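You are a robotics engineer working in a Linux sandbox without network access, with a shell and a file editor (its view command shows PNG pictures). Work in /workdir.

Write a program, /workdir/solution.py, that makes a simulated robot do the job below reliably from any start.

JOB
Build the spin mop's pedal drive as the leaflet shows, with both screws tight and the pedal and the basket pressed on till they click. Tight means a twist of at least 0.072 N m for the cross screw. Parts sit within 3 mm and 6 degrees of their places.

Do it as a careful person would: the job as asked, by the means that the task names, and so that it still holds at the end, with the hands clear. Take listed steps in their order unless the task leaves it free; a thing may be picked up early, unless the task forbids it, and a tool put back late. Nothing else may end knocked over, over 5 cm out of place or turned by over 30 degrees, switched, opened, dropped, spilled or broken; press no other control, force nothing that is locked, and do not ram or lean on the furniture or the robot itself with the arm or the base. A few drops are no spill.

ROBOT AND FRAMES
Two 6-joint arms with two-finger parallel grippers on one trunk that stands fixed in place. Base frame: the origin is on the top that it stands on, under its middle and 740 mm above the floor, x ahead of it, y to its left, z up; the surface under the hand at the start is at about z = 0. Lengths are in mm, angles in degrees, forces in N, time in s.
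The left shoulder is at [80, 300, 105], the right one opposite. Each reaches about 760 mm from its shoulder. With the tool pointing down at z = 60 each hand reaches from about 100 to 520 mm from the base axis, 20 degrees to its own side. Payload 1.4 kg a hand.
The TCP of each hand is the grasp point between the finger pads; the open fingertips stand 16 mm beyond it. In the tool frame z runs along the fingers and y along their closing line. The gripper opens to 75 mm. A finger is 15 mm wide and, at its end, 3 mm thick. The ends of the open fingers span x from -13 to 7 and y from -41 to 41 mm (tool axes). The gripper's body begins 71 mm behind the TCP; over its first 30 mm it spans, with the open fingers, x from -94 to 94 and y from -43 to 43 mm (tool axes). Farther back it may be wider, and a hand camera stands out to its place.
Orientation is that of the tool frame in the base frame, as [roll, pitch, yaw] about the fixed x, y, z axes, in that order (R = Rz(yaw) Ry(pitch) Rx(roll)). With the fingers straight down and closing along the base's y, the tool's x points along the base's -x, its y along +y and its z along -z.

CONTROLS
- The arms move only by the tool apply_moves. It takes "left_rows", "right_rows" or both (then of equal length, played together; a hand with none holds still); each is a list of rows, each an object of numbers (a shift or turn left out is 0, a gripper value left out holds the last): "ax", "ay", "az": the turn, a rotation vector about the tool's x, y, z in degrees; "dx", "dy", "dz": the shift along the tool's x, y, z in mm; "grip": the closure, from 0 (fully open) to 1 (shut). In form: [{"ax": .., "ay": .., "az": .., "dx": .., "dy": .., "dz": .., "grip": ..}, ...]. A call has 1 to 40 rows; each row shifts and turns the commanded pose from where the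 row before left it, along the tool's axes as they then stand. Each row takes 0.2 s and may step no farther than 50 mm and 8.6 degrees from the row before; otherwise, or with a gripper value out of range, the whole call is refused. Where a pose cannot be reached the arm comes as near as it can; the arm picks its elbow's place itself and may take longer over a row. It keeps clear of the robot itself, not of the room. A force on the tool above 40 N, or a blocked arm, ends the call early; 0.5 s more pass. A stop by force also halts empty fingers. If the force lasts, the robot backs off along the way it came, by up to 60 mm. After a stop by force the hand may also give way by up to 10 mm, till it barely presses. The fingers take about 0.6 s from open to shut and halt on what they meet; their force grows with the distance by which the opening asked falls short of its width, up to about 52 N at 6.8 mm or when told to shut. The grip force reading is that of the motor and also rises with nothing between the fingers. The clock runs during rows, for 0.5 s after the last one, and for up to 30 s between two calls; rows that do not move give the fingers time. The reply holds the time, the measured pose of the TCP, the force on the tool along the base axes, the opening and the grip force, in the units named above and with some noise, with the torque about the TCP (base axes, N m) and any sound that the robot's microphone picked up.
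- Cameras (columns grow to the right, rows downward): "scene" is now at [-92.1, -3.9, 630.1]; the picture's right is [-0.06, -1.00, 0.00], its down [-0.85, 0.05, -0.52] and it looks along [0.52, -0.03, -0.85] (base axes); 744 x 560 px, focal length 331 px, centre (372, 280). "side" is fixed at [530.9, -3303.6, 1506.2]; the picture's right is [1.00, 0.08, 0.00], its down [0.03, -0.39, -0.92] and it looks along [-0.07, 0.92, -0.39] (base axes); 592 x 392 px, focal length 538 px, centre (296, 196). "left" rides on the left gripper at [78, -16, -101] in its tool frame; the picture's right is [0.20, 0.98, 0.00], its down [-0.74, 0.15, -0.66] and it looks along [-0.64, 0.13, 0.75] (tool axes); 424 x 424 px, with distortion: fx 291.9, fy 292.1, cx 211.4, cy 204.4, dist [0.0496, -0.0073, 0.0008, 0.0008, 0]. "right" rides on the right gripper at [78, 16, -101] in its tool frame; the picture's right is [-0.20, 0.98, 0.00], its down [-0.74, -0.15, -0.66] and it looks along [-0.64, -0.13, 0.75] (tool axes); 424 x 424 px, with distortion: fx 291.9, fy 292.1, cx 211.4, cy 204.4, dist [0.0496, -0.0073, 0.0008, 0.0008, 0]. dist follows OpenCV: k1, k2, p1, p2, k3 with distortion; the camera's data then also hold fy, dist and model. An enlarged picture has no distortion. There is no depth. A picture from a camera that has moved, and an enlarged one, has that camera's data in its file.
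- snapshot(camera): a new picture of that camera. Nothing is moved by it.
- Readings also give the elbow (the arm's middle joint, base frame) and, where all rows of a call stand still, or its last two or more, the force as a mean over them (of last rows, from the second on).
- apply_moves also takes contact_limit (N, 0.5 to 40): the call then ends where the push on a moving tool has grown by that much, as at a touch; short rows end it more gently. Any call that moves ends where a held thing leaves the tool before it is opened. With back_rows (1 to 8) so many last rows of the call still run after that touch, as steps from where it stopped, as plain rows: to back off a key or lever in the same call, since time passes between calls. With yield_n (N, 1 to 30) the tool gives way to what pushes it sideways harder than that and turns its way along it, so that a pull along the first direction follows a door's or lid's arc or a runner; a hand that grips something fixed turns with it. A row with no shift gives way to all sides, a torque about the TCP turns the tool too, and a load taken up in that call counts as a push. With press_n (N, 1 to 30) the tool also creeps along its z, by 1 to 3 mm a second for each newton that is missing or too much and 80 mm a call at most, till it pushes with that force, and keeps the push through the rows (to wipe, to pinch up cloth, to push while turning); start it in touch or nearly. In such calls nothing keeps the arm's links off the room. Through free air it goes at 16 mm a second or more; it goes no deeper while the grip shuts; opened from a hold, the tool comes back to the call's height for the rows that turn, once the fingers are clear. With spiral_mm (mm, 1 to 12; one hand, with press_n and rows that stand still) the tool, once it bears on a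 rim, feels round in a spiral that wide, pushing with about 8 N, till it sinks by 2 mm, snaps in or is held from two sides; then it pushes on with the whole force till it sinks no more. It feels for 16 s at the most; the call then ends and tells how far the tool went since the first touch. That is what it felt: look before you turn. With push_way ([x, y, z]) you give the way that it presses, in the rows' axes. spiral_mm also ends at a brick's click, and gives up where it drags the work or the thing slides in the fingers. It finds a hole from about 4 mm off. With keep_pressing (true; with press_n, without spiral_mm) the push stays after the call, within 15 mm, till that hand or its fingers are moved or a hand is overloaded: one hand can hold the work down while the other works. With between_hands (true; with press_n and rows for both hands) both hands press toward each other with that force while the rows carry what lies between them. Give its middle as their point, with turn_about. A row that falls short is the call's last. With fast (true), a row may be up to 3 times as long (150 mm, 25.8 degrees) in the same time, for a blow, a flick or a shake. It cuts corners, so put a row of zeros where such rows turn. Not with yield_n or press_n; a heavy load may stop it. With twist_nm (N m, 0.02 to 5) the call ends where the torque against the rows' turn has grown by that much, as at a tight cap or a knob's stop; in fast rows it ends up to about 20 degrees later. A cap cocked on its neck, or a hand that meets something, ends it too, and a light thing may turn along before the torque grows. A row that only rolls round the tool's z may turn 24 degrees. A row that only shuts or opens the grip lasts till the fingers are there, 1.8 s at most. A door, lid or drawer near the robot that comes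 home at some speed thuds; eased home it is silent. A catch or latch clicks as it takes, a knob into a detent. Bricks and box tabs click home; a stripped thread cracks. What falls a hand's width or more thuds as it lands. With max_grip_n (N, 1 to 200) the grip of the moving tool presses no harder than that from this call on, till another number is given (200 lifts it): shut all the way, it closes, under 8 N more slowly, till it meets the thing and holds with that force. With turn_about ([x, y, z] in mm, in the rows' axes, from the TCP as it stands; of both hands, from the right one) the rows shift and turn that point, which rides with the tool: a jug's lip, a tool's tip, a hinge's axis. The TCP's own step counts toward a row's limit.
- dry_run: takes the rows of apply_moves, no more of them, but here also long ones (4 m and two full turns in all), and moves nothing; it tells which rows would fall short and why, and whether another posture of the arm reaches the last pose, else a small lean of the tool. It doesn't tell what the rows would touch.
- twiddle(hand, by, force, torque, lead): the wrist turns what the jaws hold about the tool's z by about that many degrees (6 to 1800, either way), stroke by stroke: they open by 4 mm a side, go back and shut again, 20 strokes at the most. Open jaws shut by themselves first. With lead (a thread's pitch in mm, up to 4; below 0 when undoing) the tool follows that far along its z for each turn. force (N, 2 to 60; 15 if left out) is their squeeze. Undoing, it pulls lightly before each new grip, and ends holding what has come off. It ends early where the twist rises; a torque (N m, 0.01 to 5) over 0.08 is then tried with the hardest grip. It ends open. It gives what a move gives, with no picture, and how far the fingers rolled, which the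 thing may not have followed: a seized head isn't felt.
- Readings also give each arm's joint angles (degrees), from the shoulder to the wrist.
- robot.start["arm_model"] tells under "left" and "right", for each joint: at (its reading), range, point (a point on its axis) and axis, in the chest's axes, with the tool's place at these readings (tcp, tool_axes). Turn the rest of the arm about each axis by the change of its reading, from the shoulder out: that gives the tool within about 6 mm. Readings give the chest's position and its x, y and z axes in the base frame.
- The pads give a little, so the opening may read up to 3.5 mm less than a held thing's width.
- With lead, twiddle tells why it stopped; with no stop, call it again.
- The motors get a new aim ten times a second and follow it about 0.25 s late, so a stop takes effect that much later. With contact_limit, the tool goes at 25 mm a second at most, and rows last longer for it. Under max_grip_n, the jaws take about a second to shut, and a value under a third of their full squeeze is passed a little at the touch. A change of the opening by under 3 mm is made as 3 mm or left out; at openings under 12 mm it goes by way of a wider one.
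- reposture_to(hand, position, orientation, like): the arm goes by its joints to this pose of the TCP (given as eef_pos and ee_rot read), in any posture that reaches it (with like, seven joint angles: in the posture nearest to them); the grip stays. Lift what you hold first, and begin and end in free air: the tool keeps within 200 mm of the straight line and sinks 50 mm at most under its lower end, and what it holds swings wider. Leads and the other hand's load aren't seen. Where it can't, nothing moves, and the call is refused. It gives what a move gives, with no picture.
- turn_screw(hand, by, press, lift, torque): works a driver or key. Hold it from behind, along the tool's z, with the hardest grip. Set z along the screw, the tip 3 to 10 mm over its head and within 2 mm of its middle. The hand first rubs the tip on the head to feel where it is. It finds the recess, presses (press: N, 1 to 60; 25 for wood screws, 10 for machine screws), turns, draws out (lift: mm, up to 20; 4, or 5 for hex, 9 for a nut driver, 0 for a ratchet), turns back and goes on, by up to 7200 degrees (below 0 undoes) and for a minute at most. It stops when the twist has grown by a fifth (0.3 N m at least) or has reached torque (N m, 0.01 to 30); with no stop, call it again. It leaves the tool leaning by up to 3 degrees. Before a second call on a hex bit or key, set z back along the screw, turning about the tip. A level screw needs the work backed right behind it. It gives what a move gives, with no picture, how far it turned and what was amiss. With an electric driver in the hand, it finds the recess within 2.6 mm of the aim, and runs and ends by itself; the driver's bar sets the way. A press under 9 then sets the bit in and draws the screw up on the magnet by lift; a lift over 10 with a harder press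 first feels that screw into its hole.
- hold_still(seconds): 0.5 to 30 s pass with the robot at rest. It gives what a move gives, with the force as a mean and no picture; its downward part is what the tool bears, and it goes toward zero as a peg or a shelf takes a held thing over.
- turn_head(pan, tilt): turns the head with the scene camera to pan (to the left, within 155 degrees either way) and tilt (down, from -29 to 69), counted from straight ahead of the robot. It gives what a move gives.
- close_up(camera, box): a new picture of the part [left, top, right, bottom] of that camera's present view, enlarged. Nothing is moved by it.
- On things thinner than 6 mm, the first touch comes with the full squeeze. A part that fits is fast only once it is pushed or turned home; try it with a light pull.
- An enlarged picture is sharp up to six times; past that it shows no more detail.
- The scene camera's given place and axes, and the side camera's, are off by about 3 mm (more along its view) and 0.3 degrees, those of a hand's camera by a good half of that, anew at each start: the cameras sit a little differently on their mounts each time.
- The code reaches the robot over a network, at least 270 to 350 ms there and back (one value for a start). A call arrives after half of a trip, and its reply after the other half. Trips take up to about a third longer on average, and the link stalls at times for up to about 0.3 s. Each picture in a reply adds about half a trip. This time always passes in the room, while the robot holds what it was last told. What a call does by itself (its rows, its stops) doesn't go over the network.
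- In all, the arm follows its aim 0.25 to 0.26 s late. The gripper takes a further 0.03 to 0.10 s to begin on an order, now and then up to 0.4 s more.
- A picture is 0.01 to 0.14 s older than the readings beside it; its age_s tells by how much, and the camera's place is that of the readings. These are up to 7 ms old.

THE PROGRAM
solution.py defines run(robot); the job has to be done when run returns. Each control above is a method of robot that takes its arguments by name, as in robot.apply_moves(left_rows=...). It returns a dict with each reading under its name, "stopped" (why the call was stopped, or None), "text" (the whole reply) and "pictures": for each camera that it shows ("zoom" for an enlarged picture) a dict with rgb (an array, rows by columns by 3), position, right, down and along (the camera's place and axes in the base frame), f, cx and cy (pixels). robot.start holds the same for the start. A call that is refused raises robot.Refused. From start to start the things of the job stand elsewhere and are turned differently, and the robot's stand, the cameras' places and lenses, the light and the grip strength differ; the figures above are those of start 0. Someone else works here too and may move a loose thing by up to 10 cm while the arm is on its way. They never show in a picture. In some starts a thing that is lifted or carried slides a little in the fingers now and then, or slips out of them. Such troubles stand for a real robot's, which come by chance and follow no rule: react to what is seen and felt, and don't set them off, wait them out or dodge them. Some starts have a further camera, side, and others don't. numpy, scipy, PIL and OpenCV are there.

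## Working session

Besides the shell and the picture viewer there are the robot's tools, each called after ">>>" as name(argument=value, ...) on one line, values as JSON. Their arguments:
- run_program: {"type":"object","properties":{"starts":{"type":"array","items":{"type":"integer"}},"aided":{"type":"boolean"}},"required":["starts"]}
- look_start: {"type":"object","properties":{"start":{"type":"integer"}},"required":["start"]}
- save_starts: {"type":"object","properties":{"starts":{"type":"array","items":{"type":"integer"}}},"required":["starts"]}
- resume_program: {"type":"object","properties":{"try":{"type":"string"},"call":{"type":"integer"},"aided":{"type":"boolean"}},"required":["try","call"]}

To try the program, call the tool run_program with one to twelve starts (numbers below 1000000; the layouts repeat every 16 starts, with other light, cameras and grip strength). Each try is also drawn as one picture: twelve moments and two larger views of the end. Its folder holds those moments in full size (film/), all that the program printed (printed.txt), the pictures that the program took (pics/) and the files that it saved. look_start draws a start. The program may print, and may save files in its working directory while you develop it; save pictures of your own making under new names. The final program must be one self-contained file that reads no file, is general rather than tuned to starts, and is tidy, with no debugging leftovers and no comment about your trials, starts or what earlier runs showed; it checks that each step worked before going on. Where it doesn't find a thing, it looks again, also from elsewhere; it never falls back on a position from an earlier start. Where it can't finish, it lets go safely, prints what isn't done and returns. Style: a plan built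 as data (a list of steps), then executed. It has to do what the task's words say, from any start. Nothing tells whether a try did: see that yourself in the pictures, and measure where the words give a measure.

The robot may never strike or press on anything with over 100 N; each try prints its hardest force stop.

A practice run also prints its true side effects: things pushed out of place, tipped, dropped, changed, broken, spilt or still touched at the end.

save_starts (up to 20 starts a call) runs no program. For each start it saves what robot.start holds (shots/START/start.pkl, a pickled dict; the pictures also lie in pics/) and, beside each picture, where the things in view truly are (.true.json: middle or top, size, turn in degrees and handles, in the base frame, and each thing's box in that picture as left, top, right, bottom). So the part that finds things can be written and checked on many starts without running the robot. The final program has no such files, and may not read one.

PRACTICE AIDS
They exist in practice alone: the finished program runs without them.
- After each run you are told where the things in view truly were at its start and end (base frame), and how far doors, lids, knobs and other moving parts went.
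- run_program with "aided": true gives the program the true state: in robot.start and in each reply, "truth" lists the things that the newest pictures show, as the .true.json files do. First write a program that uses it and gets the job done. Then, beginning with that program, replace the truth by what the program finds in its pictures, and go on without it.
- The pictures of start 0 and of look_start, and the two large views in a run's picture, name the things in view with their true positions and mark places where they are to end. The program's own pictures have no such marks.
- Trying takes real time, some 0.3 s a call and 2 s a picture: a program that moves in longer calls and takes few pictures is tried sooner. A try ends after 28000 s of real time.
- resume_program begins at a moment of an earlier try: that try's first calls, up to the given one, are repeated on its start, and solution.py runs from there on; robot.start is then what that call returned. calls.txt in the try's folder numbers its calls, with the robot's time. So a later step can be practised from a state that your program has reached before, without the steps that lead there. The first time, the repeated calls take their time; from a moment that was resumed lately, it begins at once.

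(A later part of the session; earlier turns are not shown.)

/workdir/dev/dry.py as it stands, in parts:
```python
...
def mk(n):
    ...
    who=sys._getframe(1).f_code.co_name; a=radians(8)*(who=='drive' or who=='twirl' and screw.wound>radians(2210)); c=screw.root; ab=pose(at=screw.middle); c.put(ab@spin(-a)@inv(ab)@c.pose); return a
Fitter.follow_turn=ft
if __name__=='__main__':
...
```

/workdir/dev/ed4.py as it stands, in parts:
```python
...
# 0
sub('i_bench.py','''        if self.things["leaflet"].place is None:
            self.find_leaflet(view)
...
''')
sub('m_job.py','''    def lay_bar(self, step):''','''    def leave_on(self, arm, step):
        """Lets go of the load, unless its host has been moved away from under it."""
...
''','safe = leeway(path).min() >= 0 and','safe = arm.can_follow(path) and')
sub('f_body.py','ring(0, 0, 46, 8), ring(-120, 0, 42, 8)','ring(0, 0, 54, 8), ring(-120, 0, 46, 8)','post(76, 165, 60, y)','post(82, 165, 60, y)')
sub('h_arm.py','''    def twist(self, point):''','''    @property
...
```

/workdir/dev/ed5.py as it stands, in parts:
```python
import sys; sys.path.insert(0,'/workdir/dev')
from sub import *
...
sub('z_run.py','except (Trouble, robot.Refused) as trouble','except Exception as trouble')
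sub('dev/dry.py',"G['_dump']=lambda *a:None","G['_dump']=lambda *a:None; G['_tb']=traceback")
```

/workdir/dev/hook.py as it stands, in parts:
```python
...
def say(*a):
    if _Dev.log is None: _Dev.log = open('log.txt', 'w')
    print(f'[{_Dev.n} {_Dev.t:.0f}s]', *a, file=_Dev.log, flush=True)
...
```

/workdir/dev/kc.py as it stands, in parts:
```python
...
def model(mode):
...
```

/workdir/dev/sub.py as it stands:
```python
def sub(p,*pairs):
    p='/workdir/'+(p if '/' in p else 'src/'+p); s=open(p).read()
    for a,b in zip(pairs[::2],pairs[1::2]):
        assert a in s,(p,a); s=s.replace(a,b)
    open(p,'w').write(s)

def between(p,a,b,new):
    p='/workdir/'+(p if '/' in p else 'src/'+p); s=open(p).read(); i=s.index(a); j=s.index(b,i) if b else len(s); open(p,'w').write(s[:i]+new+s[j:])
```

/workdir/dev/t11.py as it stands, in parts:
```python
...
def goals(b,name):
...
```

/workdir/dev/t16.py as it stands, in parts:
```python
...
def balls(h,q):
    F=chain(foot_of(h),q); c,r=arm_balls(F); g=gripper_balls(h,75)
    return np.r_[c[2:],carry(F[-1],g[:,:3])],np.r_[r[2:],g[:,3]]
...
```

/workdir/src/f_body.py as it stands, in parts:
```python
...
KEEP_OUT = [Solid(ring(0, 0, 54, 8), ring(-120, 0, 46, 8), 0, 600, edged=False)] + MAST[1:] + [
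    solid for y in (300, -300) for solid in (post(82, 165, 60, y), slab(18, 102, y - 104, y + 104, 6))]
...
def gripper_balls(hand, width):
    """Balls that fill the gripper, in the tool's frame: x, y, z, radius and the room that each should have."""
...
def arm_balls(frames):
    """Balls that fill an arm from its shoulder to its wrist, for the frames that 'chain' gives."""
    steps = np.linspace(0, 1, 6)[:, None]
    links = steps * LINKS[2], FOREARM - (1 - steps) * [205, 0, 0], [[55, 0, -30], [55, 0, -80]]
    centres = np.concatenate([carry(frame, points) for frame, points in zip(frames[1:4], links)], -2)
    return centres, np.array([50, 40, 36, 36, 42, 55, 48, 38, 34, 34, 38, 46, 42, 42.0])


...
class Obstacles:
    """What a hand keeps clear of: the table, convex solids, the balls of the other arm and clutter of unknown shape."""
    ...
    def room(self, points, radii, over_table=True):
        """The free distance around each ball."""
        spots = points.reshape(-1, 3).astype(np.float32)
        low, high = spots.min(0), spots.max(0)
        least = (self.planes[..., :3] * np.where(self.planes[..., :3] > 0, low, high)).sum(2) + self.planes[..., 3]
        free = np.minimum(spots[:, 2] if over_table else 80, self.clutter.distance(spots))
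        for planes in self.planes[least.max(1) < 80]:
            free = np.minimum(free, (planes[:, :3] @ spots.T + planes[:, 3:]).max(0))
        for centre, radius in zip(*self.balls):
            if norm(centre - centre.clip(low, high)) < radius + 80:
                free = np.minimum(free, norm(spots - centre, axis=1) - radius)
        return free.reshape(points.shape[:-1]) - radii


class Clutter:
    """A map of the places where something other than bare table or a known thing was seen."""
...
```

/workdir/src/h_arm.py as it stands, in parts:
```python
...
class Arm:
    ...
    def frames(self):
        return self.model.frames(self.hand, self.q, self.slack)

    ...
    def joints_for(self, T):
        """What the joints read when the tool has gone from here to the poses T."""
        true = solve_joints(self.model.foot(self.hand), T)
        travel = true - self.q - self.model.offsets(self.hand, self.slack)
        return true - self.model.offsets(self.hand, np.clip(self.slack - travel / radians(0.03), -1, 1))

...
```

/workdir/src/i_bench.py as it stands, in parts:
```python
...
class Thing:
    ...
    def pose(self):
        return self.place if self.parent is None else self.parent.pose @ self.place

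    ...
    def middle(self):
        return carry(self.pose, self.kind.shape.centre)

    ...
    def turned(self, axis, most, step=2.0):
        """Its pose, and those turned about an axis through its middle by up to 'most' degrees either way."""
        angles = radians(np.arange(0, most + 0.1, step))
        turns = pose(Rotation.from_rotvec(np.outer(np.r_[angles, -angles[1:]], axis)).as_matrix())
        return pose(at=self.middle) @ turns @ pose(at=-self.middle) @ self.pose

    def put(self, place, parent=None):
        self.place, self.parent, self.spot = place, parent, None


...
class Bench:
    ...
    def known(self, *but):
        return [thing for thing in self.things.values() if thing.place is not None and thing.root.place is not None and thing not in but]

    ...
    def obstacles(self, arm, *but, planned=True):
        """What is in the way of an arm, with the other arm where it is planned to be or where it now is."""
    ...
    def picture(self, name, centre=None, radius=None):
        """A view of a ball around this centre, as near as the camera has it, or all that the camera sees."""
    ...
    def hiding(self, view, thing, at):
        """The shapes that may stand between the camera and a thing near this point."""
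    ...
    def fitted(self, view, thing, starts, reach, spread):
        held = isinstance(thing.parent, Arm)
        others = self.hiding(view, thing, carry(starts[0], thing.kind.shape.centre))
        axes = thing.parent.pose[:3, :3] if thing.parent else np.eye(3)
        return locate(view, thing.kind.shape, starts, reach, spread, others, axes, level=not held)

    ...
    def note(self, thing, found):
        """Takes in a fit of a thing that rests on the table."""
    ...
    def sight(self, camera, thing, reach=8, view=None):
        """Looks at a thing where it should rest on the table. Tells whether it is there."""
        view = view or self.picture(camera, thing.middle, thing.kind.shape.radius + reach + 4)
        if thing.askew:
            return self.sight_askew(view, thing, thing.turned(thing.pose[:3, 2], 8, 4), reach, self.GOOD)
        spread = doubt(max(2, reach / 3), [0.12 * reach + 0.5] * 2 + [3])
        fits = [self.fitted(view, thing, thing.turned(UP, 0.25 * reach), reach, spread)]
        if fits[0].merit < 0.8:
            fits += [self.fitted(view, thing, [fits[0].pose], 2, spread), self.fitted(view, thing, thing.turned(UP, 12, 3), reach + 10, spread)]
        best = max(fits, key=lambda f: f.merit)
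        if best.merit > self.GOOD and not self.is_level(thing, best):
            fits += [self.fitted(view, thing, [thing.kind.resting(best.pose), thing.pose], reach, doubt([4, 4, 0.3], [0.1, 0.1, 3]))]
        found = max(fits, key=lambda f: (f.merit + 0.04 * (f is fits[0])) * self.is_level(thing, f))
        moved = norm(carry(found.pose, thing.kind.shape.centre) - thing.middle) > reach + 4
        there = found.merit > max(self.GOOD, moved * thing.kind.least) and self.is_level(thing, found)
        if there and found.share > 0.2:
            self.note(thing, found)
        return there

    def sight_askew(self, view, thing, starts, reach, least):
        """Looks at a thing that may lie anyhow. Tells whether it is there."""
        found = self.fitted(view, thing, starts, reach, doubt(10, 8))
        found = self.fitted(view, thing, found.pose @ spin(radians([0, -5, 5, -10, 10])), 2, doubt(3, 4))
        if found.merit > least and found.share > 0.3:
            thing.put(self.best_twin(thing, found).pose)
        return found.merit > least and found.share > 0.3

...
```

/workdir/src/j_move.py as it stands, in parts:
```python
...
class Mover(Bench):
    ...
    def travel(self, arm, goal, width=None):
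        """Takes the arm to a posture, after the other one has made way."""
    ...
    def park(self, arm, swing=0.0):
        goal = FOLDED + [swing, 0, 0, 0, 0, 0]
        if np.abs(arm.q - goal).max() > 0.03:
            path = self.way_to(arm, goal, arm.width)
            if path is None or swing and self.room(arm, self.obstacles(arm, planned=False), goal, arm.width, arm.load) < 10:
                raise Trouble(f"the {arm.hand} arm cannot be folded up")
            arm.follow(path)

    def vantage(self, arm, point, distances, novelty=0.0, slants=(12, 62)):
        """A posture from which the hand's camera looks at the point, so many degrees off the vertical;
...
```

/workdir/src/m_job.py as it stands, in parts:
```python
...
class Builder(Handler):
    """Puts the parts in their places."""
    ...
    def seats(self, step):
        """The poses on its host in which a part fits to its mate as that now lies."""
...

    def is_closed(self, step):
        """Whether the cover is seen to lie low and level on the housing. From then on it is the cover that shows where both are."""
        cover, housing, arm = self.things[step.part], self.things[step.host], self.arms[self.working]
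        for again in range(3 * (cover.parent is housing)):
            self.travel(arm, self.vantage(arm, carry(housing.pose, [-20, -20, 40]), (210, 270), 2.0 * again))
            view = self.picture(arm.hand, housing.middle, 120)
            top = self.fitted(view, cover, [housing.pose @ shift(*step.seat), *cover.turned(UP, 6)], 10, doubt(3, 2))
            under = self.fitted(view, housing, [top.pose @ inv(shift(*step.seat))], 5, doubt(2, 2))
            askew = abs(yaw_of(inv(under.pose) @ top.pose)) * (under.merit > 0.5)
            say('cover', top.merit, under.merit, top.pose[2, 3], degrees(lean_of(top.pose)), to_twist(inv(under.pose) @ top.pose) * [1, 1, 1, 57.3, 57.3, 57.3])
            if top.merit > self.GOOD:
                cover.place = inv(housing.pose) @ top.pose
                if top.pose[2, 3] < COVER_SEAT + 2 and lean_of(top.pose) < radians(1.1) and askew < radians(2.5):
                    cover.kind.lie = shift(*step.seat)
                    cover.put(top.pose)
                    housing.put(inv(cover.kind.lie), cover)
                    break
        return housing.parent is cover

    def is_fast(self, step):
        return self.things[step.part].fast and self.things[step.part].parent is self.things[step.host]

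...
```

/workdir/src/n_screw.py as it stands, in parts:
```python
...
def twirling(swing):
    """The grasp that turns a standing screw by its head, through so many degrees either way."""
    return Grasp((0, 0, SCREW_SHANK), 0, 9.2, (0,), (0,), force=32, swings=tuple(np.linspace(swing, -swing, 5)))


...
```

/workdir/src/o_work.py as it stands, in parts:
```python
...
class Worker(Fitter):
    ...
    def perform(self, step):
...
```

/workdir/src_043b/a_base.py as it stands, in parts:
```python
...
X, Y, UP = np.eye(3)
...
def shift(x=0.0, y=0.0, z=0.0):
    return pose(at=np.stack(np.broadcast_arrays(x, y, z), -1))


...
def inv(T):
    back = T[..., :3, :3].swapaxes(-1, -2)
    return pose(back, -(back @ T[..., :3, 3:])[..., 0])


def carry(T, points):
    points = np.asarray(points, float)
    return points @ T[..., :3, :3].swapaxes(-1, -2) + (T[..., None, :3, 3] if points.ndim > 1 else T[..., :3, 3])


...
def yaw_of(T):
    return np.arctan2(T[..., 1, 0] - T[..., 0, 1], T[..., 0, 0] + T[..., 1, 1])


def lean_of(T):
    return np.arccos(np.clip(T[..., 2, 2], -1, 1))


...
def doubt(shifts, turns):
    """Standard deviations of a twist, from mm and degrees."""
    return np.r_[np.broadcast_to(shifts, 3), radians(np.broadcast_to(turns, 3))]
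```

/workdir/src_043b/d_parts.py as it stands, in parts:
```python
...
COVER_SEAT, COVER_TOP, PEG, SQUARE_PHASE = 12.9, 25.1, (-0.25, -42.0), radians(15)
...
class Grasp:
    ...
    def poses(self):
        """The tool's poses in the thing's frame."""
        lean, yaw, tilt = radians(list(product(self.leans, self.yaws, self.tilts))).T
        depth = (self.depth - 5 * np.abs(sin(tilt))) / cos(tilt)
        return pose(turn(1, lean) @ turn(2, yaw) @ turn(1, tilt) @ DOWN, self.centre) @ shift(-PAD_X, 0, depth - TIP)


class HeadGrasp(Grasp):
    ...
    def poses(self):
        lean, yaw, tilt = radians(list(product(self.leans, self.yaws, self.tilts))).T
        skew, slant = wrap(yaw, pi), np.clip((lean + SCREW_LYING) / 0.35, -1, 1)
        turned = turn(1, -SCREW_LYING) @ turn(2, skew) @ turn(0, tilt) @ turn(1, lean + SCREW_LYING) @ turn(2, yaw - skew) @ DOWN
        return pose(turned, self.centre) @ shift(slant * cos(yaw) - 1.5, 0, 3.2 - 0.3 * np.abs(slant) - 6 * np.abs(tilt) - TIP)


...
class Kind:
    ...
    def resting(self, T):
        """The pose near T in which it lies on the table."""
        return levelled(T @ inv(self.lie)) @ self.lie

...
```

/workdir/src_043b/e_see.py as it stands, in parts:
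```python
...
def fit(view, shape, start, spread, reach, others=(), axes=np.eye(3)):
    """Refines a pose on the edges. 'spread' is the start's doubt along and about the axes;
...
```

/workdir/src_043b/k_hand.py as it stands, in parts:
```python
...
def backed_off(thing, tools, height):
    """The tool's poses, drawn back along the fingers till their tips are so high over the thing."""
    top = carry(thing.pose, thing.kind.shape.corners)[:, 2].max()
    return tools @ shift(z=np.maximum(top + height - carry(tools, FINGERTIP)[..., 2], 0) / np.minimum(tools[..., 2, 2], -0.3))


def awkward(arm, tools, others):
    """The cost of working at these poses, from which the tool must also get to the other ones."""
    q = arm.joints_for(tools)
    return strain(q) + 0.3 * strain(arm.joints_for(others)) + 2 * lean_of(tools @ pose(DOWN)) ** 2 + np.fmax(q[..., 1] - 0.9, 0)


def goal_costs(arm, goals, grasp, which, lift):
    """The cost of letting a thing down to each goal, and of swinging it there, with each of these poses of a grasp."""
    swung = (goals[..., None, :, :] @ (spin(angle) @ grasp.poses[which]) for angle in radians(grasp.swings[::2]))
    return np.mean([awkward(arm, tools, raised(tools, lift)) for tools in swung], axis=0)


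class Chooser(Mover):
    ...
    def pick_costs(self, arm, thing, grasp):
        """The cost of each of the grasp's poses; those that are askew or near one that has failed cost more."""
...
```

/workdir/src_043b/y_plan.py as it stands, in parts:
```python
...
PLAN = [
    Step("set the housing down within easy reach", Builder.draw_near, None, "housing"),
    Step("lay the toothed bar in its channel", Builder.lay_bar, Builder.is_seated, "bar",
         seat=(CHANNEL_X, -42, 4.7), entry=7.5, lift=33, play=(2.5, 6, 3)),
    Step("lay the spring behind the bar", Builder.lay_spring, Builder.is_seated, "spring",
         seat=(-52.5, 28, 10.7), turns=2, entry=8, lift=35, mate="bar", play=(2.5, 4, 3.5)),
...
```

```bash
cd /workdir && cat > dev/ed6.py <<'E'
import sys; sys.path.insert(0,'/workdir/dev')
from sub import *
between('m_job.py','''    def is_closed(self''','''    def is_fast''','''    def gap_below(self, view, cover, housing):
        """How far the cover is from lying on the housing, or from the height that it would have there if that is not made out."""
        others, spread = self.hiding(view, housing, cover.middle), doubt([0.3, 0.3, 2], 0.3)
        under = max((fit(view, housing.kind.shape, cover.pose @ shift(z=-COVER_SEAT - gap), spread, 2, others) for gap in (0, 4)), key=lambda f: f.merit)
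        say('under', under.merit, (inv(under.pose) @ cover.pose)[2, 3], cover.pose[2, 3], degrees(lean_of(cover.pose)))
        return (inv(under.pose) @ cover.pose if under.merit > self.GOOD else cover.pose)[2, 3] - COVER_SEAT

    def is_closed(self, step):
        """Whether the cover is seen to lie low and level on the housing. From then on it is the cover that shows where both are."""
        cover, housing, arm = self.things[step.part], self.things[step.host], self.arms[self.working]
        for again in range(3 * (cover.parent is housing)):
            self.travel(arm, self.vantage(arm, carry(housing.pose, [-20, -20, 40]), (210, 270), 2.0 * again))
            view = self.picture(arm.hand, housing.middle, 120)
            top = self.fitted(view, cover, [housing.pose @ shift(*step.seat), *cover.turned(UP, 6)], 10, doubt(3, 2))
            if top.merit > self.GOOD:
                cover.place = inv(housing.pose) @ top.pose
                if abs(self.gap_below(view, cover, housing)) < 2.2 and lean_of(top.pose) < radians(1.1):
                    cover.kind.lie = shift(*step.seat)
                    cover.put(top.pose)
                    housing.put(inv(cover.kind.lie), cover)
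                    break
        return housing.parent is cover

''')
sub('i_bench.py','''        if there and found.share > 0.2:
            self.note(thing, found)
        return there
''','''        if there and found.share > 0.2:
            self.note(thing, found)
        fallen = thing.home is not None and best.merit > 0.8
        return there or fallen and self.sight_askew(view, thing, [best.pose], 2, 0.8)
''')
sub('dev/dry.py',"Fitter.follow_turn=ft","Fitter.follow_turn=ft; Builder.gap_below=lambda *a:0")
E
python dev/ed6.py; sed -n '/def sight(self/,/def sight_rider/p' src/i_bench.py; (python dev/dry.py 0 1 2 3 4 5 6 7 > dev/d1.txt 2>&1 &) ; python dev/dry.py 8 9 10 11 12 13 14 15 > dev/d2.txt 2>&1; sleep 20; cat dev/d1.txt dev/d2.txt | sed -E 's/([0-9]\.[0-9]{1})[0-9]+/\1/g; s/  +/ /g' | cut -c1-230
```

```text
    def sight(self, camera, thing, reach=8, view=None):
        """Looks at a thing where it should rest on the table. Tells whether it is there."""
        view = view or self.picture(camera, thing.middle, thing.kind.shape.radius + reach + 4)
        if thing.askew:
            return self.sight_askew(view, thing, thing.turned(thing.pose[:3, 2], 8, 4), reach, self.GOOD)
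        spread = doubt(max(2, reach / 3), [0.12 * reach + 0.5] * 2 + [3])
        fits = [self.fitted(view, thing, thing.turned(UP, 0.25 * reach), reach, spread)]
        if fits[0].merit < 0.8:
            fits += [self.fitted(view, thing, [fits[0].pose], 2, spread), self.fitted(view, thing, thing.turned(UP, 12, 3), reach + 10, spread)]
        best = max(fits, key=lambda f: f.merit)
        if best.merit > self.GOOD and not self.is_level(thing, best):
            fits += [self.fitted(view, thing, [thing.kind.resting(best.pose), thing.pose], reach, doubt([4, 4, 0.3], [0.1, 0.1, 3]))]
        found = max(fits, key=lambda f: (f.merit + 0.04 * (f is fits[0])) * self.is_level(thing, f))
        moved = norm(carry(found.pose, thing.kind.shape.centre) - thing.middle) > reach + 4
        there = found.merit > max(self.GOOD, moved * thing.kind.least) and self.is_level(thing, found)
        if there and found.share > 0.2:
            self.note(thing, found)
        fallen = thing.home is not None and best.merit > 0.8
        return there or fallen and self.sight_askew(view, thing, [best.pose], 2, 0.8)

    def sight_askew(self, view, thing, starts, reach, least):
        """Looks at a thing that may lie anyhow. Tells whether it is there."""
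        found = self.fitted(view, thing, starts, reach, doubt(10, 8))
        found = self.fitted(view, thing, found.pose @ spin(radians([0, -5, 5, -10, 10])), 2, doubt(3, 4))
        if found.merit > least and found.share > 0.3:
            thing.put(self.best_twin(thing, found).pose)
        return found.merit > least and found.share > 0.3

    def sight_rider(self, view, thing, starts, reach, spread):
 (made up screw 2 )
Trying to put the cover on: the left hand finds no place to look from.
Trying to put the cover on: the left hand finds no place to look from.
Trying to put the cover on: the left hand finds no place to look from.
Trying to put the cover on: the left hand finds no place to look from.
Trying to put the cover on: the left hand finds no place to look from.
Trying to put the cover on: the left hand finds no place to look from.
Trying to put the cover on: the left hand finds no place to look from.
Trying to put the cover on: the left hand finds no place to look from.
GAVE UP put the cover on 8 attempts have failed
0 rows 1855 cpu [2, 1, 1, 1, 1, 1]
 stay inf best [66.0 66.1 66.2] [385.2 -45.4] -60.0 [2.5 3.8 1.1 1.2 1.4 3. 5.9 8.3 9.8 9.3 6.8 7. 1.8 1.4]
 bar 5 | spring 7 | yellow 1 | spindl 1 | white 2 | cover 3
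 (made up screw 2 )
Trying to put the cover on: the left hand finds no place to look from.
Trying to put the cover on: the left hand finds no place to look from.
Trying to put the cover on: the left hand finds no place to look from.
Trying to put the cover on: the left hand finds no place to look from.
Trying to put the cover on: the left hand finds no place to look from.
Trying to put the cover on: the left hand finds no place to look from.
Trying to put the cover on: the left hand finds no place to look from.
Trying to put the cover on: the left hand finds no place to look from.
GAVE UP put the cover on 8 attempts have failed
1 rows 1943 cpu [5, 1, 1, 1, 1, 1]
 stay inf best [68.2 68.7 71.2] [340. 170.9] 180.0 [2.1 3.5 1. 2.5 1. 3. 7.6 5.4 9.3 9.1 5.9 6.2 8.5 2. ]
 bar 5 | spring 7 | yellow 1 | spindl 3 | white 1 | cover 3
 (made up screw 2 )
Trying to put the cover on: the right hand finds no place to look from.
Trying to put the cover on: the right hand finds no place to look from.
Trying to put the cover on: the right hand finds no place to look from.
Trying to put the cover on: the right hand finds no place to look from.
Trying to put the cover on: the right hand finds no place to look from.
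Trying to put the cover on: the right hand finds no place to look from.
Trying to put the cover on: the right hand finds no place to look from.
Trying to put the cover on: the right hand finds no place to look from.
GAVE UP put the cover on 8 attempts have failed
2 rows 2251 cpu [4, 1, 1, 1, 1, 1]
 stay inf best [80.7 80.7 80.9] [ 360. -149.1] 180.0 [ 2.5 4.8 2.7 1.6 1.3 6.3 9.2 9.2 9.3 10.3 9.3 8.8 2. 1.3]
 bar 5 | spring 8 | yellow 3 | spindl 2 | white 1 | cover inf/7 | cover 2
Trying to put the cover on: the left hand finds no place to look from.
Trying to put the cover on: the left hand finds no place to look from.
Trying to put the cover on: the left hand finds no place to look from.
Trying to put the cover on: the left hand finds no place to look from.
Trying to put the cover on: the left hand finds no place to look from.
Trying to put the cover on: the left hand finds no place to look from.
Trying to put the cover on: the left hand finds no place to look from.
Trying to put the cover on: the left hand finds no place to look from.
GAVE UP put the cover on 8 attempts have failed
3 rows 1905 cpu [3, 1, 1, 1, 1, 1]
 stay inf best [70.2 70.4 72.0] [165.2 5.4] -120.0 [2.5 3.3 1.3 1.2 1.2 1.8 9.2 7.2 8.9 8.9 7.2 7.1 7.3 1.3]
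 bar 5 | spring 7 | yellow 1 | spindl 2 | white 1 | cover 2
 (made up screw 1 )
 (made up screw 2 )
Trying to lay the spring behind the bar: the right hand finds no place to look from.
Trying to lay the spring behind the bar: the right hand finds no place to look from.
Trying to lay the spring behind the bar: the right hand finds no place to look from.
Trying to lay the spring behind the bar: the right hand finds no place to look from.
Trying to lay the spring behind the bar: the right hand finds no place to look from.
Trying to lay the spring behind the bar: the right hand finds no place to look from.
Trying to lay the spring behind the bar: the right hand finds no place to look from.
Trying to lay the spring behind the bar: the right hand finds no place to look from.
GAVE UP lay the spring behind the bar 8 attempts have failed
4 rows 466 cpu [5, 1]
 stay inf best [119.6 119.7 119.9] [325.2 425.4] -120.0 [ 1.8 39.7 1.1 1.3 1.2 8.7 6.8 6.5 9.1 9. 11.8 12.2 8.5 1.6]
 bar 4 | spring inf/13 | spring inf/16 | spring inf/19 | spring inf/22 | spring inf/25 | spring inf/27 | spring inf/30 | spring inf/33
 (made up screw 2 )
Trying to put the white gear on the first pin: the right hand finds no place to look from.
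Trying to put the white gear on the first pin: the right hand finds no place to look from.
Trying to put the white gear on the first pin: the right hand finds no place to look from.
Trying to put the white gear on the first pin: the right hand finds no place to look from.
Trying to put the white gear on the first pin: the right hand finds no place to look from.
Trying to put the white gear on the first pin: the right hand finds no place to look from.
Trying to put the white gear on the first pin: the right hand finds no place to look from.
Trying to put the white gear on the first pin: the right hand finds no place to look from.
GAVE UP put the white gear on the first pin 8 attempts have failed
5 rows 1112 cpu [4, 1, 1, 1, 2]
 stay inf best [75.5 75.9 76.0] [380. -10.9] 0.0 [ 1.6 3.3 1.4 1.4 1.1 4.8 9.2 7.8 9.1 9.1 8.9 10.6 3.4 2.1]
 bar 4 | spring 7 | yellow 1 | spindl 2
 (made up screw 2 )
Trying to put the white gear on the first pin: the right hand finds no place to look from.
Trying to put the white gear on the first pin: the right hand finds no place to look from.
Trying to put the white gear on the first pin: the right hand finds no place to look from.
Trying to put the white gear on the first pin: the right hand finds no place to look from.
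Trying to put the white gear on the first pin: the right hand finds no place to look from.
Trying to put the white gear on the first pin: the right hand finds no place to look from.
Trying to put the white gear on the first pin: the right hand finds no place to look from.
Trying to put the white gear on the first pin: the right hand finds no place to look from.
GAVE UP put the white gear on the first pin 8 attempts have failed
6 rows 1353 cpu [4, 1, 1, 1, 1]
 stay 77.2 best [76.7 76.8 77.2] [ 465.2 -425.4] -60.0 [2.1 3.8 3.1 1.6 1.2 3.1 9.2 9.3 9.4 9. 6.6 7.5 8.6 1.9]
 bar 4 | spring 7 | yellow 3 | spindl 2
 (made up screw 2 )
Trying to put the cover on: the left hand finds no place to look from.
Trying to put the cover on: the left hand finds no place to look from.
Trying to put the cover on: the left hand finds no place to look from.
Trying to put the cover on: the left hand finds no place to look from.
Trying to put the cover on: the left hand finds no place to look from.
Trying to put the cover on: the left hand finds no place to look from.
Trying to put the cover on: the left hand finds no place to look from.
Trying to put the cover on: the left hand finds no place to look from.
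GAVE UP put the cover on 8 attempts have failed
7 rows 1744 cpu [5, 2, 1, 1, 2, 1]
 stay 81.1 best [68.5 68.8 70.4] [349.1 60. ] -90.0 [1.6 3.6 1.1 2.5 1. 1.5 5.7 9.2 9.1 8.9 8.2 8.4 4.3 1.6]
 bar 4 | spring 7 | yellow 1 | spindl 3 | white 1 | cover 2
 (made up screw 1 )
 (made up screw 2 )
Trying to put the cover on: the left hand finds no place to look from.
Trying to put the cover on: the left hand finds no place to look from.
Trying to put the cover on: the left hand finds no place to look from.
Trying to put the cover on: the left hand finds no place to look from.
Trying to put the cover on: the left hand finds no place to look from.
Trying to put the cover on: the left hand finds no place to look from.
Trying to put the cover on: the left hand finds no place to look from.
Trying to put the cover on: the left hand finds no place to look from.
GAVE UP put the cover on 8 attempts have failed
8 rows 1738 cpu [1, 1, 1, 1, 1, 1]
 stay 69.5 best [69.6 75.0 76.6] [371.9 16.5] -87.0 [1.6 3.4 1.8 1.3 1.4 9. 6.4 9.1 9.4 9. 8.4 8.5 1.8 1.5]
 bar 4 | spring 7 | yellow 2 | spindl 1 | white 2 | cover inf/7 | cover 2
 (made up screw 2 )
Trying to put the cover on: the right hand finds no place to look from.
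Trying to put the cover on: the right hand finds no place to look from.
Trying to put the cover on: the right hand finds no place to look from.
Trying to put the cover on: the right hand finds no place to look from.
Trying to put the cover on: the right hand finds no place to look from.
Trying to put the cover on: the right hand finds no place to look from.
Trying to put the cover on: the right hand finds no place to look from.
Trying to put the cover on: the right hand finds no place to look from.
GAVE UP put the cover on 8 attempts have failed
9 rows 1651 cpu [4, 2, 1, 1, 1, 2]
 stay inf best [77.2 77.4 78.0] [394.5 -74.8 ] -30.0 [ 4.5 4.1 1.1 1.3 1.5 3.1 6.5 7. 9.6 9. 10.2 11.6 4.2 2.1]
 bar 7 | spring 7 | yellow 1 | spindl 2 | white 2 | cover 3
 (made up screw 1 )
 (made up screw 2 )
Trying to put the cover on: the left hand finds no place to look from.
Trying to put the cover on: the left hand finds no place to look from.
Trying to put the cover on: the left hand finds no place to look from.
Trying to put the cover on: the left hand finds no place to look from.
Trying to put the cover on: the left hand finds no place to look from.
Trying to put the cover on: the left hand finds no place to look from.
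Trying to put the cover on: the left hand finds no place to look from.
Trying to put the cover on: the left hand finds no place to look from.
GAVE UP put the cover on 8 attempts have failed
10 rows 1699 cpu [3, 1, 1, 1, 1, 1]
 stay inf best [67.2 67.3 69.2] [349.1 20. ] -90.0 [1.5 3.7 1.1 1.9 1.2 2.5 6.7 6.9 9.2 9. 8.3 8.5 2.3 1.6]
 bar 4 | spring 7 | yellow 1 | spindl 2 | white 1 | cover 3
 (made up screw 1 )
 (made up screw 2 )
Trying to put the cover on: the left hand finds no place to look from.
Trying to put the cover on: the left hand finds no place to look from.
Trying to put the cover on: the left hand finds no place to look from.
Trying to put the cover on: the left hand finds no place to look from.
Trying to put the cover on: the left hand finds no place to look from.
Trying to put the cover on: the left hand finds no place to look from.
Trying to put the cover on: the left hand finds no place to look from.
Trying to put the cover on: the left hand finds no place to look from.
GAVE UP put the cover on 8 attempts have failed
11 rows 1851 cpu [4, 1, 1, 2, 1, 1]
 stay 77.3 best [69.8 69.8 70.5] [ 325.2 -114.5] -120.0 [1.6 3.4 1.7 1.1 1. 5.2 5.3 9.2 9.5 9.2 7.6 8.1 2.5 1.3]
 bar 4 | spring 7 | yellow 2 | spindl 1 | white 1 | cover 5
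 (made up screw 1 )
 (made up screw 2 )
Trying to put the red spindle on the end pin: the right hand finds no place to look from.
Trying to put the red spindle on the end pin: the right hand finds no place to look from.
Trying to put the red spindle on the end pin: the right hand finds no place to look from.
Trying to put the red spindle on the end pin: the left hand finds no place to look from.
Trying to put the red spindle on the end pin: the right hand finds no place to look from.
Trying to put the red spindle on the end pin: the right hand finds no place to look from.
Trying to put the red spindle on the end pin: the left hand finds no place to look from.
Trying to put the red spindle on the end pin: the right hand finds no place to look from.
GAVE UP put the red spindle on the end pin 8 attempts have failed
12 rows 963 cpu [5, 1, 1, 2]
 stay 75.0 best [68.6 69.6 70.2] [310.9 100. ] 90.0 [ 1.6 3.3 1.1 2.2 1.1 1.5 7.3 5.7 9. 9.3 11.3 10. 2.1 2.2]
 bar 4 | spring 6 | yellow 1 | spindl 2 | spindl 4 | spindl 4 | spindl 4 | spindl 6 | spindl 7 | spindl 7 | spindl 8
 (made up screw 1 )
 (made up screw 2 )
Trying to put the cover on: the left hand finds no place to look from.
Trying to put the cover on: the left hand finds no place to look from.
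Trying to put the cover on: the left hand finds no place to look from.
Trying to put the cover on: the left hand finds no place to look from.
Trying to put the cover on: the left hand finds no place to look from.
Trying to put the cover on: the left hand finds no place to look from.
Trying to put the cover on: the left hand finds no place to look from.
Trying to put the cover on: the left hand finds no place to look from.
GAVE UP put the cover on 8 attempts have failed
13 rows 1861 cpu [3, 1, 1, 2, 1, 1]
 stay inf best [72.6 73.0 73.8] [380. -50.9] 0.0 [ 1.7 3.3 1.1 1.3 1.2 3.5 7.3 7.3 9.2 9. 9.8 11.5 1.9 1.6]
 bar 4 | spring 7 | yellow 1 | spindl 2 | white 1 | cover 4
 (made up screw 2 )
Trying to put the cover on: the left hand finds no place to look from.
Trying to put the cover on: the left hand finds no place to look from.
Trying to put the cover on: the left hand finds no place to look from.
Trying to put the cover on: the left hand finds no place to look from.
Trying to put the cover on: the left hand finds no place to look from.
Trying to put the cover on: the left hand finds no place to look from.
Trying to put the cover on: the left hand finds no place to look from.
Trying to put the cover on: the left hand finds no place to look from.
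GAVE UP put the cover on 8 attempts have failed
14 rows 1759 cpu [3, 1, 1, 1, 1, 1]
 stay 75.9 best [73.9 74.2 74.2] [385.2 54.5] -60.0 [ 3.2 3.1 1.1 1.5 1.1 2.9 5.3 9.1 9.1 9. 12. 11.5 1.8 1.5]
 bar 6 | spring 7 | yellow 1 | spindl 2 | white 1 | cover 3
 (made up screw 1 )
 (made up screw 2 )
Trying to put the white gear on the first pin: the left hand finds no place to look from.
Trying to put the white gear on the first pin: the left hand finds no place to look from.
Trying to put the white gear on the first pin: the left hand finds no place to look from.
Trying to put the white gear on the first pin: the left hand finds no place to look from.
Trying to put the white gear on the first pin: the left hand finds no place to look from.
Trying to put the white gear on the first pin: the left hand finds no place to look from.
Trying to put the white gear on the first pin: the left hand finds no place to look from.
Trying to put the white gear on the first pin: the left hand finds no place to look from.
GAVE UP put the white gear on the first pin 8 attempts have failed
15 rows 1276 cpu [9, 1, 1, 3, 2]
 stay inf best [72.2 72.3 72.5] [325.2 54.5] -60.0 [2.1 3.5 1.2 1.8 2.7 4.2 7.3 9.1 8.9 8.9 9. 9.4 1.8 1.4]
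 bar 4 | spring 7 | yellow 1 | spindl 2
```

```bash
cd /workdir && python - <<'E'
import sys; sys.path.insert(0,'/workdir/dev')
from sub import *
sub('f_body.py','if over_table else 80,','if over_table else 200,')
E
cat > dev/dry.sh <<'E'
#!/bin/bash
cd /workdir; python dev/dry.py 0 1 2 3 4 5 6 7 > dev/d1.txt 2>&1 & python dev/dry.py 8 9 10 11 12 13 14 15 > dev/d2.txt 2>&1; wait
cat dev/d1.txt dev/d2.txt | grep -v "made up\| stay " | uniq -c | sed -E 's/([0-9]\.[0-9]{1})[0-9]+/\1/g; s/  +/ /g; s/^ 1 //; s/ cpu .*//' | cut -c1-230 | head -60
E
chmod +x dev/dry.sh; dev/dry.sh
```

```text
0 rows 4980
bar 5 | spring 7 | yellow 1 | spindl 1 | white 2 | cover 3 | screw 8 | screw 8 | screwd 12/16 | screwd 5 | screwd 8 | pedal 5 | basket 2
1 rows 5852
bar 5 | spring 7 | yellow 1 | spindl 3 | white 1 | cover 3 | screw 17/16 | screw 8 | screw 8 | screwd 6 | screwd 4 | screwd 2 | pedal inf/9 | pedal 2 | basket inf/7 | basket 2
 8 Trying to run screw 2 down: no hand can turn screw 2.
GAVE UP run screw 2 down 8 attempts have failed
2 rows 4000
bar 5 | spring 8 | yellow 3 | spindl 2 | white 1 | cover inf/7 | cover 2 | screw inf/16 | screw 8 | screw inf/18 | screw 8
3 rows 5651
bar 5 | spring 7 | yellow 1 | spindl 2 | white 1 | cover 2 | screw inf/21 | screw 8 | screw inf/16 | screw 8 | screwd 7 | screwd 5 | screwd 2 | pedal 12/10 | pedal 2 | basket 3
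4 rows 6073
bar 4 | spring inf/13 | spring 5 | yellow 1 | spindl 2 | white 1 | cover inf/10 | cover 2 | screw 9 | screw 12/16 | screwd inf/14 | screwd 7 | screwd 4 | screwd inf/9 | screwd 3 | pedal inf/8 | pedal 2 | basket 3
5 rows 5194
bar 4 | spring 7 | yellow 1 | spindl 2 | white 1 | cover 5 | screw inf/17 | screw 8 | screw 10/16 | screwd 9 | screwd 10/12 | screwd 1 | pedal 5 | basket 3
6 rows 5777
bar 4 | spring 7 | yellow 3 | spindl 2 | white 1 | cover 3 | screw 19/16 | screw 8 | screw inf/16 | screw 8 | screwd 7 | screwd 6 | screwd 2 | pedal inf/9 | pedal 3 | basket 2
7 rows 5328
bar 4 | spring 7 | yellow 1 | spindl 3 | white 1 | cover 2 | screw 9 | screw inf/18 | screw 9 | screwd 23/28 | screwd 7 | screwd inf/8 | screwd 2 | pedal 5 | basket 2
8 rows 5216
bar 4 | spring 7 | yellow 2 | spindl 1 | white 2 | cover inf/7 | cover 2 | screw 8 | screw inf/16 | screw 8 | screwd 8 | screwd 7 | screwd 1 | pedal 2 | basket 2
9 rows 5546
bar 7 | spring 7 | yellow 1 | spindl 2 | white 2 | cover 3 | screw inf/16 | screw 8 | screw 9/16 | screwd 10/12 | screwd 12/11 | screwd 6 | screwd inf/9 | screwd 2 | pedal 5 | basket 3
 8 Trying to tighten screw 1: no hand can bring the screwdriver to its place.
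GAVE UP tighten screw 1 8 attempts have failed
10 rows 3961
bar 4 | spring 7 | yellow 1 | spindl 2 | white 1 | cover 3 | screw 8 | screw 9 | screwd inf/inf | screwd inf/inf | screwd inf/inf | screwd inf/inf | screwd inf/inf | screwd inf/inf | screwd inf/inf | screwd inf/inf
11 rows 5209
bar 4 | spring 7 | yellow 2 | spindl 1 | white 1 | cover 5 | screw 7 | screw inf/18 | screw 8 | screwd 8 | screwd 6 | screwd 1 | pedal 3 | basket 2
12 rows 5124
bar 4 | spring 6 | yellow 1 | spindl 2 | white 1 | cover 2 | screw 12/16 | screw 8 | screwd 11/12 | screwd 9 | screwd 1 | pedal 2 | basket inf/7 | basket 2
13 rows 5159
bar 4 | spring 7 | yellow 1 | spindl 2 | white 1 | cover 4 | screw inf/16 | screw 8 | screw 9/16 | screwd 10/12 | screwd 11/12 | screwd 1 | pedal 3 | basket 2
14 rows 5569
bar 6 | spring 7 | yellow 1 | spindl 2 | white 1 | cover 3 | screw 7 | screw 24/16 | screw 8 | screwd inf/14 | screwd 6 | screwd 5 | screwd inf/9 | screwd 3 | pedal 3 | basket 2
15 rows 5123
bar 4 | spring 7 | yellow 1 | spindl 2 | white 3 | cover 4 | screw inf/16 | screw 8 | screw 11/16 | screwd 9/12 | screwd 8 | screwd 1 | pedal 2 | basket 2
```

```bash
cd /workdir && cat > dev/t62.py <<'E'
from dry import *
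n=int(sys.argv[1]); upto=int(sys.argv[2]); b=mk(n)
for a in b.arms.values(): b.park(a)
for st in PLAN[:upto]: b.perform(st)
for t in b.known():
    if not t.parent: print(t.name,t.middle.round(),round(degrees(yaw_of(t.pose@inv(t.kind.lie)))))
st=PLAN[upto]; cover=b.things['cover']
def why(arm,tools,width,but):
    q=arm.joints_for(tools); fr=b.model.frames(arm.hand,q); balls=gripper_balls(arm.hand,width); c,r=arm_balls(fr)
    P=np.concatenate([carry(fr[-1],balls[:,:3]),c[...,4:,:]],-2); R=np.r_[balls[:,3]+balls[:,4],r[4:]+12]; out={}
    for nm,pl in [(t.name,[(t.kind.blocks,t.pose)]) for t in b.known(but)]+[(f'K{k}',[([s],np.eye(4))]) for k,s in enumerate(KEEP_OUT)]:
        x=Obstacles(pl,((),()),Clutter()).room(np.nan_to_num(P,nan=500),R,False).min(-1)
        if x.min()<5: out[nm]=x.round()
    o=b.obstacles(arm,but); x=Obstacles([([KEEP_OUT[0]],shift(z=2000))],o.balls,Clutter()).room(np.nan_to_num(P,nan=500),R,False).min(-1)
    if x.min()<5: out['other']=x.round()
    return out
if upto==10:
    screw=b.things[st.part]; goals=cover.kind.resting(cover.pose)@b.seats(st); print(screw.middle)
    for arm in b.arms.values():
        g=twirling(45); print(arm.hand,goal_costs(arm,goals,g,[0],30).ravel().round()); print(why(arm,(goals@g.poses[0])[::2],13,screw))
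else:
    d=b.things['screwdriver']
    for arm in b.arms.values():
        g=d.kind.grasps[1]; tools=d.pose@g.poses; print(arm.hand,awkward(arm,tools,backed_off(d,tools,30)).round(),b.pick_costs(arm,d,g).round()); print(why(arm,tools,42,d))
E
python dev/t62.py 2 10 2>&1 | cut -c1-400 | head -40; python dev/t62.py 10 11 2>&1 | cut -c1-600 | head -40
```

```text
  (made up screw 2 )
leaflet [582. 121. 132.] -89
cover [ 364. -139.   31.] 172
basket [ 407. -394.   31.] 94
pedal [ 547. -275.   13.] -150
screwdriver [226. -82.  11.] 83
block [ 253. -353.    6.] -91
rest [448.  29.   4.] -101
[ 441.76 -114.9    37.8 ]
left [inf inf inf inf inf inf inf inf inf inf inf inf inf inf inf inf inf inf inf inf inf inf inf inf inf inf inf inf inf inf inf inf inf inf inf inf]
{}
right [inf inf inf inf inf inf inf inf inf inf inf inf inf inf inf inf inf inf inf inf inf inf inf inf inf inf inf inf inf inf inf inf inf inf inf inf]
{'cover': array([3., 3., 3., 3., 3., 3., 2., 3., 3., 3., 3., 3., 3., 3., 3., 2., 3., 3.])}
  (made up screw 1 )
  (made up screw 2 )
leaflet [596. 176. 132.] -91
cover [328.  20.  31.] -106
basket [ 433. -422.   31.] -51
pedal [ 101. -138.   13.] 67
screwdriver [246. -75.  11.] 80
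block [ 268. -318.    6.] -89
rest [476. 108.   4.] -58
left [inf inf inf inf inf inf inf inf inf inf inf  1.  2.  1. inf  1. inf  1. inf  1.  2.  3.] [inf inf inf inf inf inf inf inf inf inf inf inf inf inf inf inf inf inf inf inf inf inf]
{'housing': array([ -2.,  -2.,  -2.,  -2.,  -2.,  -2.,  -2., -10.,  -2.,  -2.,  -2.,  -2.,  -2.,  -2.,  -2.,  -2.,  -2.,  -2.,  -5.,  -2.,  -2.,  -6.]), 'cover': array([-17., -18., -18., -18., -18., -20., -17., -26., -17., -18., -19., -17., -18., -18., -18., -18., -19., -18., -19., -17., -18., -18.]), 'white gear': array([ 14.,   8.,  18.,   1.,  21.,  -4.,  25., -13.,  28.,  32.,  35.,  33.,  39.,  26.,  44.,  24.,  43.,  22.,  43.,  20.,  16.,  11.]), 'yellow gear': array([ 7.,  6.,  7.,  2., 10.,  2., 10.,  0., 11., 11., 12., 11., 12., 11., 13., 10., 14.,  9., 14.,  9.,  7.,  6.]), 'spindle
right [ 1.  1.  1. inf  1. inf  1. inf  1.  2.  3. inf inf inf inf inf inf inf inf inf inf inf] [inf inf inf inf inf inf inf inf inf inf inf inf inf inf inf inf inf inf inf inf inf inf]
{'housing': array([ -2.,  -2.,  -2.,  -2.,  -2.,  -2.,  -2., -10.,  -2.,  -2.,  -2.,  -2.,  -2.,  -2.,  -2.,  -2.,  -2.,  -2.,  -5.,  -2., -12., -11.]), 'cover': array([-17., -18., -17., -18., -18., -20., -18., -26., -18., -18., -19., -17., -18., -18., -18., -18., -19., -18., -19., -17., -18., -18.]), 'white gear': array([ 14.,   8.,  18.,   1.,  21.,  -4.,  24., -13.,  28.,  32.,  35.,  32.,  39.,  26.,  44.,  24.,  43.,  22.,  43.,  12.,   9.,  11.]), 'yellow gear': array([ 7.,  6.,  7.,  2., 10.,  2., 10.,  0., 11., 11., 12., 11., 12., 10., 13., 10., 13.,  9., 14.,  9.,  7.,  6.]), 'spindle
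```

```bash
cd /workdir && sed -n 1,42p src/d_parts.py
```

```text
# ---------------------------------------------------------------- the things of the job
# Each has its origin in the middle of its underside, the spring in its very middle. The housing's tongue points along -y.

FLOOR, WALL_TOP, INNER_WALL, CHANNEL_X, AXLE_Y = 4.0, 12.0, 44.6, -49.85, 2.05
PINS = {"white gear": -31.13, "yellow gear": 16.86, "spindle": 59.9}
POSTS = [(-74.25, 34.1), (-74.25, -34.1)]
COVER_SEAT, COVER_TOP, PEG, SQUARE_PHASE = 12.9, 25.1, (-0.25, -42.0), radians(15)
PRESSED_AT = {"pedal": 16.0, "basket": 22.4}
SCREW_SHANK, SCREW_LENGTH, SCREW_LYING, SPRING_ON_REST = 14.0, 18.0, radians(80), 11.6
CARD = shift(y=-94) @ spin(radians(-27), 0)


def housing_shape():
    solids = [box(-86, 86, -47, 47, 0, FLOOR), box(-61.85, -37.9, -105.2, -47, 0, FLOOR)]
    solids += [box(*outline, FLOOR, WALL_TOP) for outline in (
        (-86, 86, 44.6, 47), (83.55, 86, -47, 44.6), (-86, -83.55, -47, 44.6), (-83.55, -59.35, -47, -44.6),
        (-40.35, 83.55, -47, -44.6))]
    solids += [box(*outline, FLOOR, 9) for outline in (
        (-61.85, -59.35, -105.2, 44.6), (-40.35, -37.9, -105.2, -20.4), (-59.35, -40.35, -105.2, -102.7),
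        (-45.65, -43.05, 20.4, 44.6))]
    solids += [cone(x, y, 6, 6, FLOOR, 35.1) for x, y in POSTS]
    for x, top in zip(PINS.values(), (31.5, 31.5, 26.5)):
        solids += [cone(x, AXLE_Y, 2.72, 2.72, FLOOR, top - 1.5), cone(x, AXLE_Y, 2.72, 1.5, top - 1.5, top)]
    return Shape(solids, "teal", 1.5, [edge for x, y in POSTS for edge in hole(x, y, 35.1, 2.5)])


def cover_shape():
    boss = PINS["spindle"], AXLE_Y
    solids = [box(-86, 86, -47, 47, 0, COVER_TOP), box(-25.65, 13.35, -5.5, 9.5, COVER_TOP, 35.2),
              cone(*boss, 14, 14, COVER_TOP, 37, 40)]
    return Shape(solids, "teal", 1.5, hole(*boss, 37, 7.1, 32) + [edge for x, y in POSTS for edge in hole(x, y, COVER_TOP, 2.87)])


def bar_shape():
    outline, peg = tooth(2.41, 8.1, (1.9, 1.95, 0.55)), shift(*PEG)
    solids = [box(-8.5, 2.41, -57, 57, 0, 9.55), box(2.41, 8.23, -57, -0.57, 0, 9.55),
              box(-3.95, 3.95, -3.95, 3.95, 9.55, 16.5, frame=peg), Solid(square(3.95), square(3.2), 16.5, 18.3, frame=peg)]
    return Shape(solids + [Solid(outline, outline, 0, 8.9, frame=shift(y=10.25 + 7.85 * k)) for k in range(6)], "black", 1.2)


def spring_shape(phase=0.0):
    t = np.linspace(-3.5, 3.5, 113)
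```

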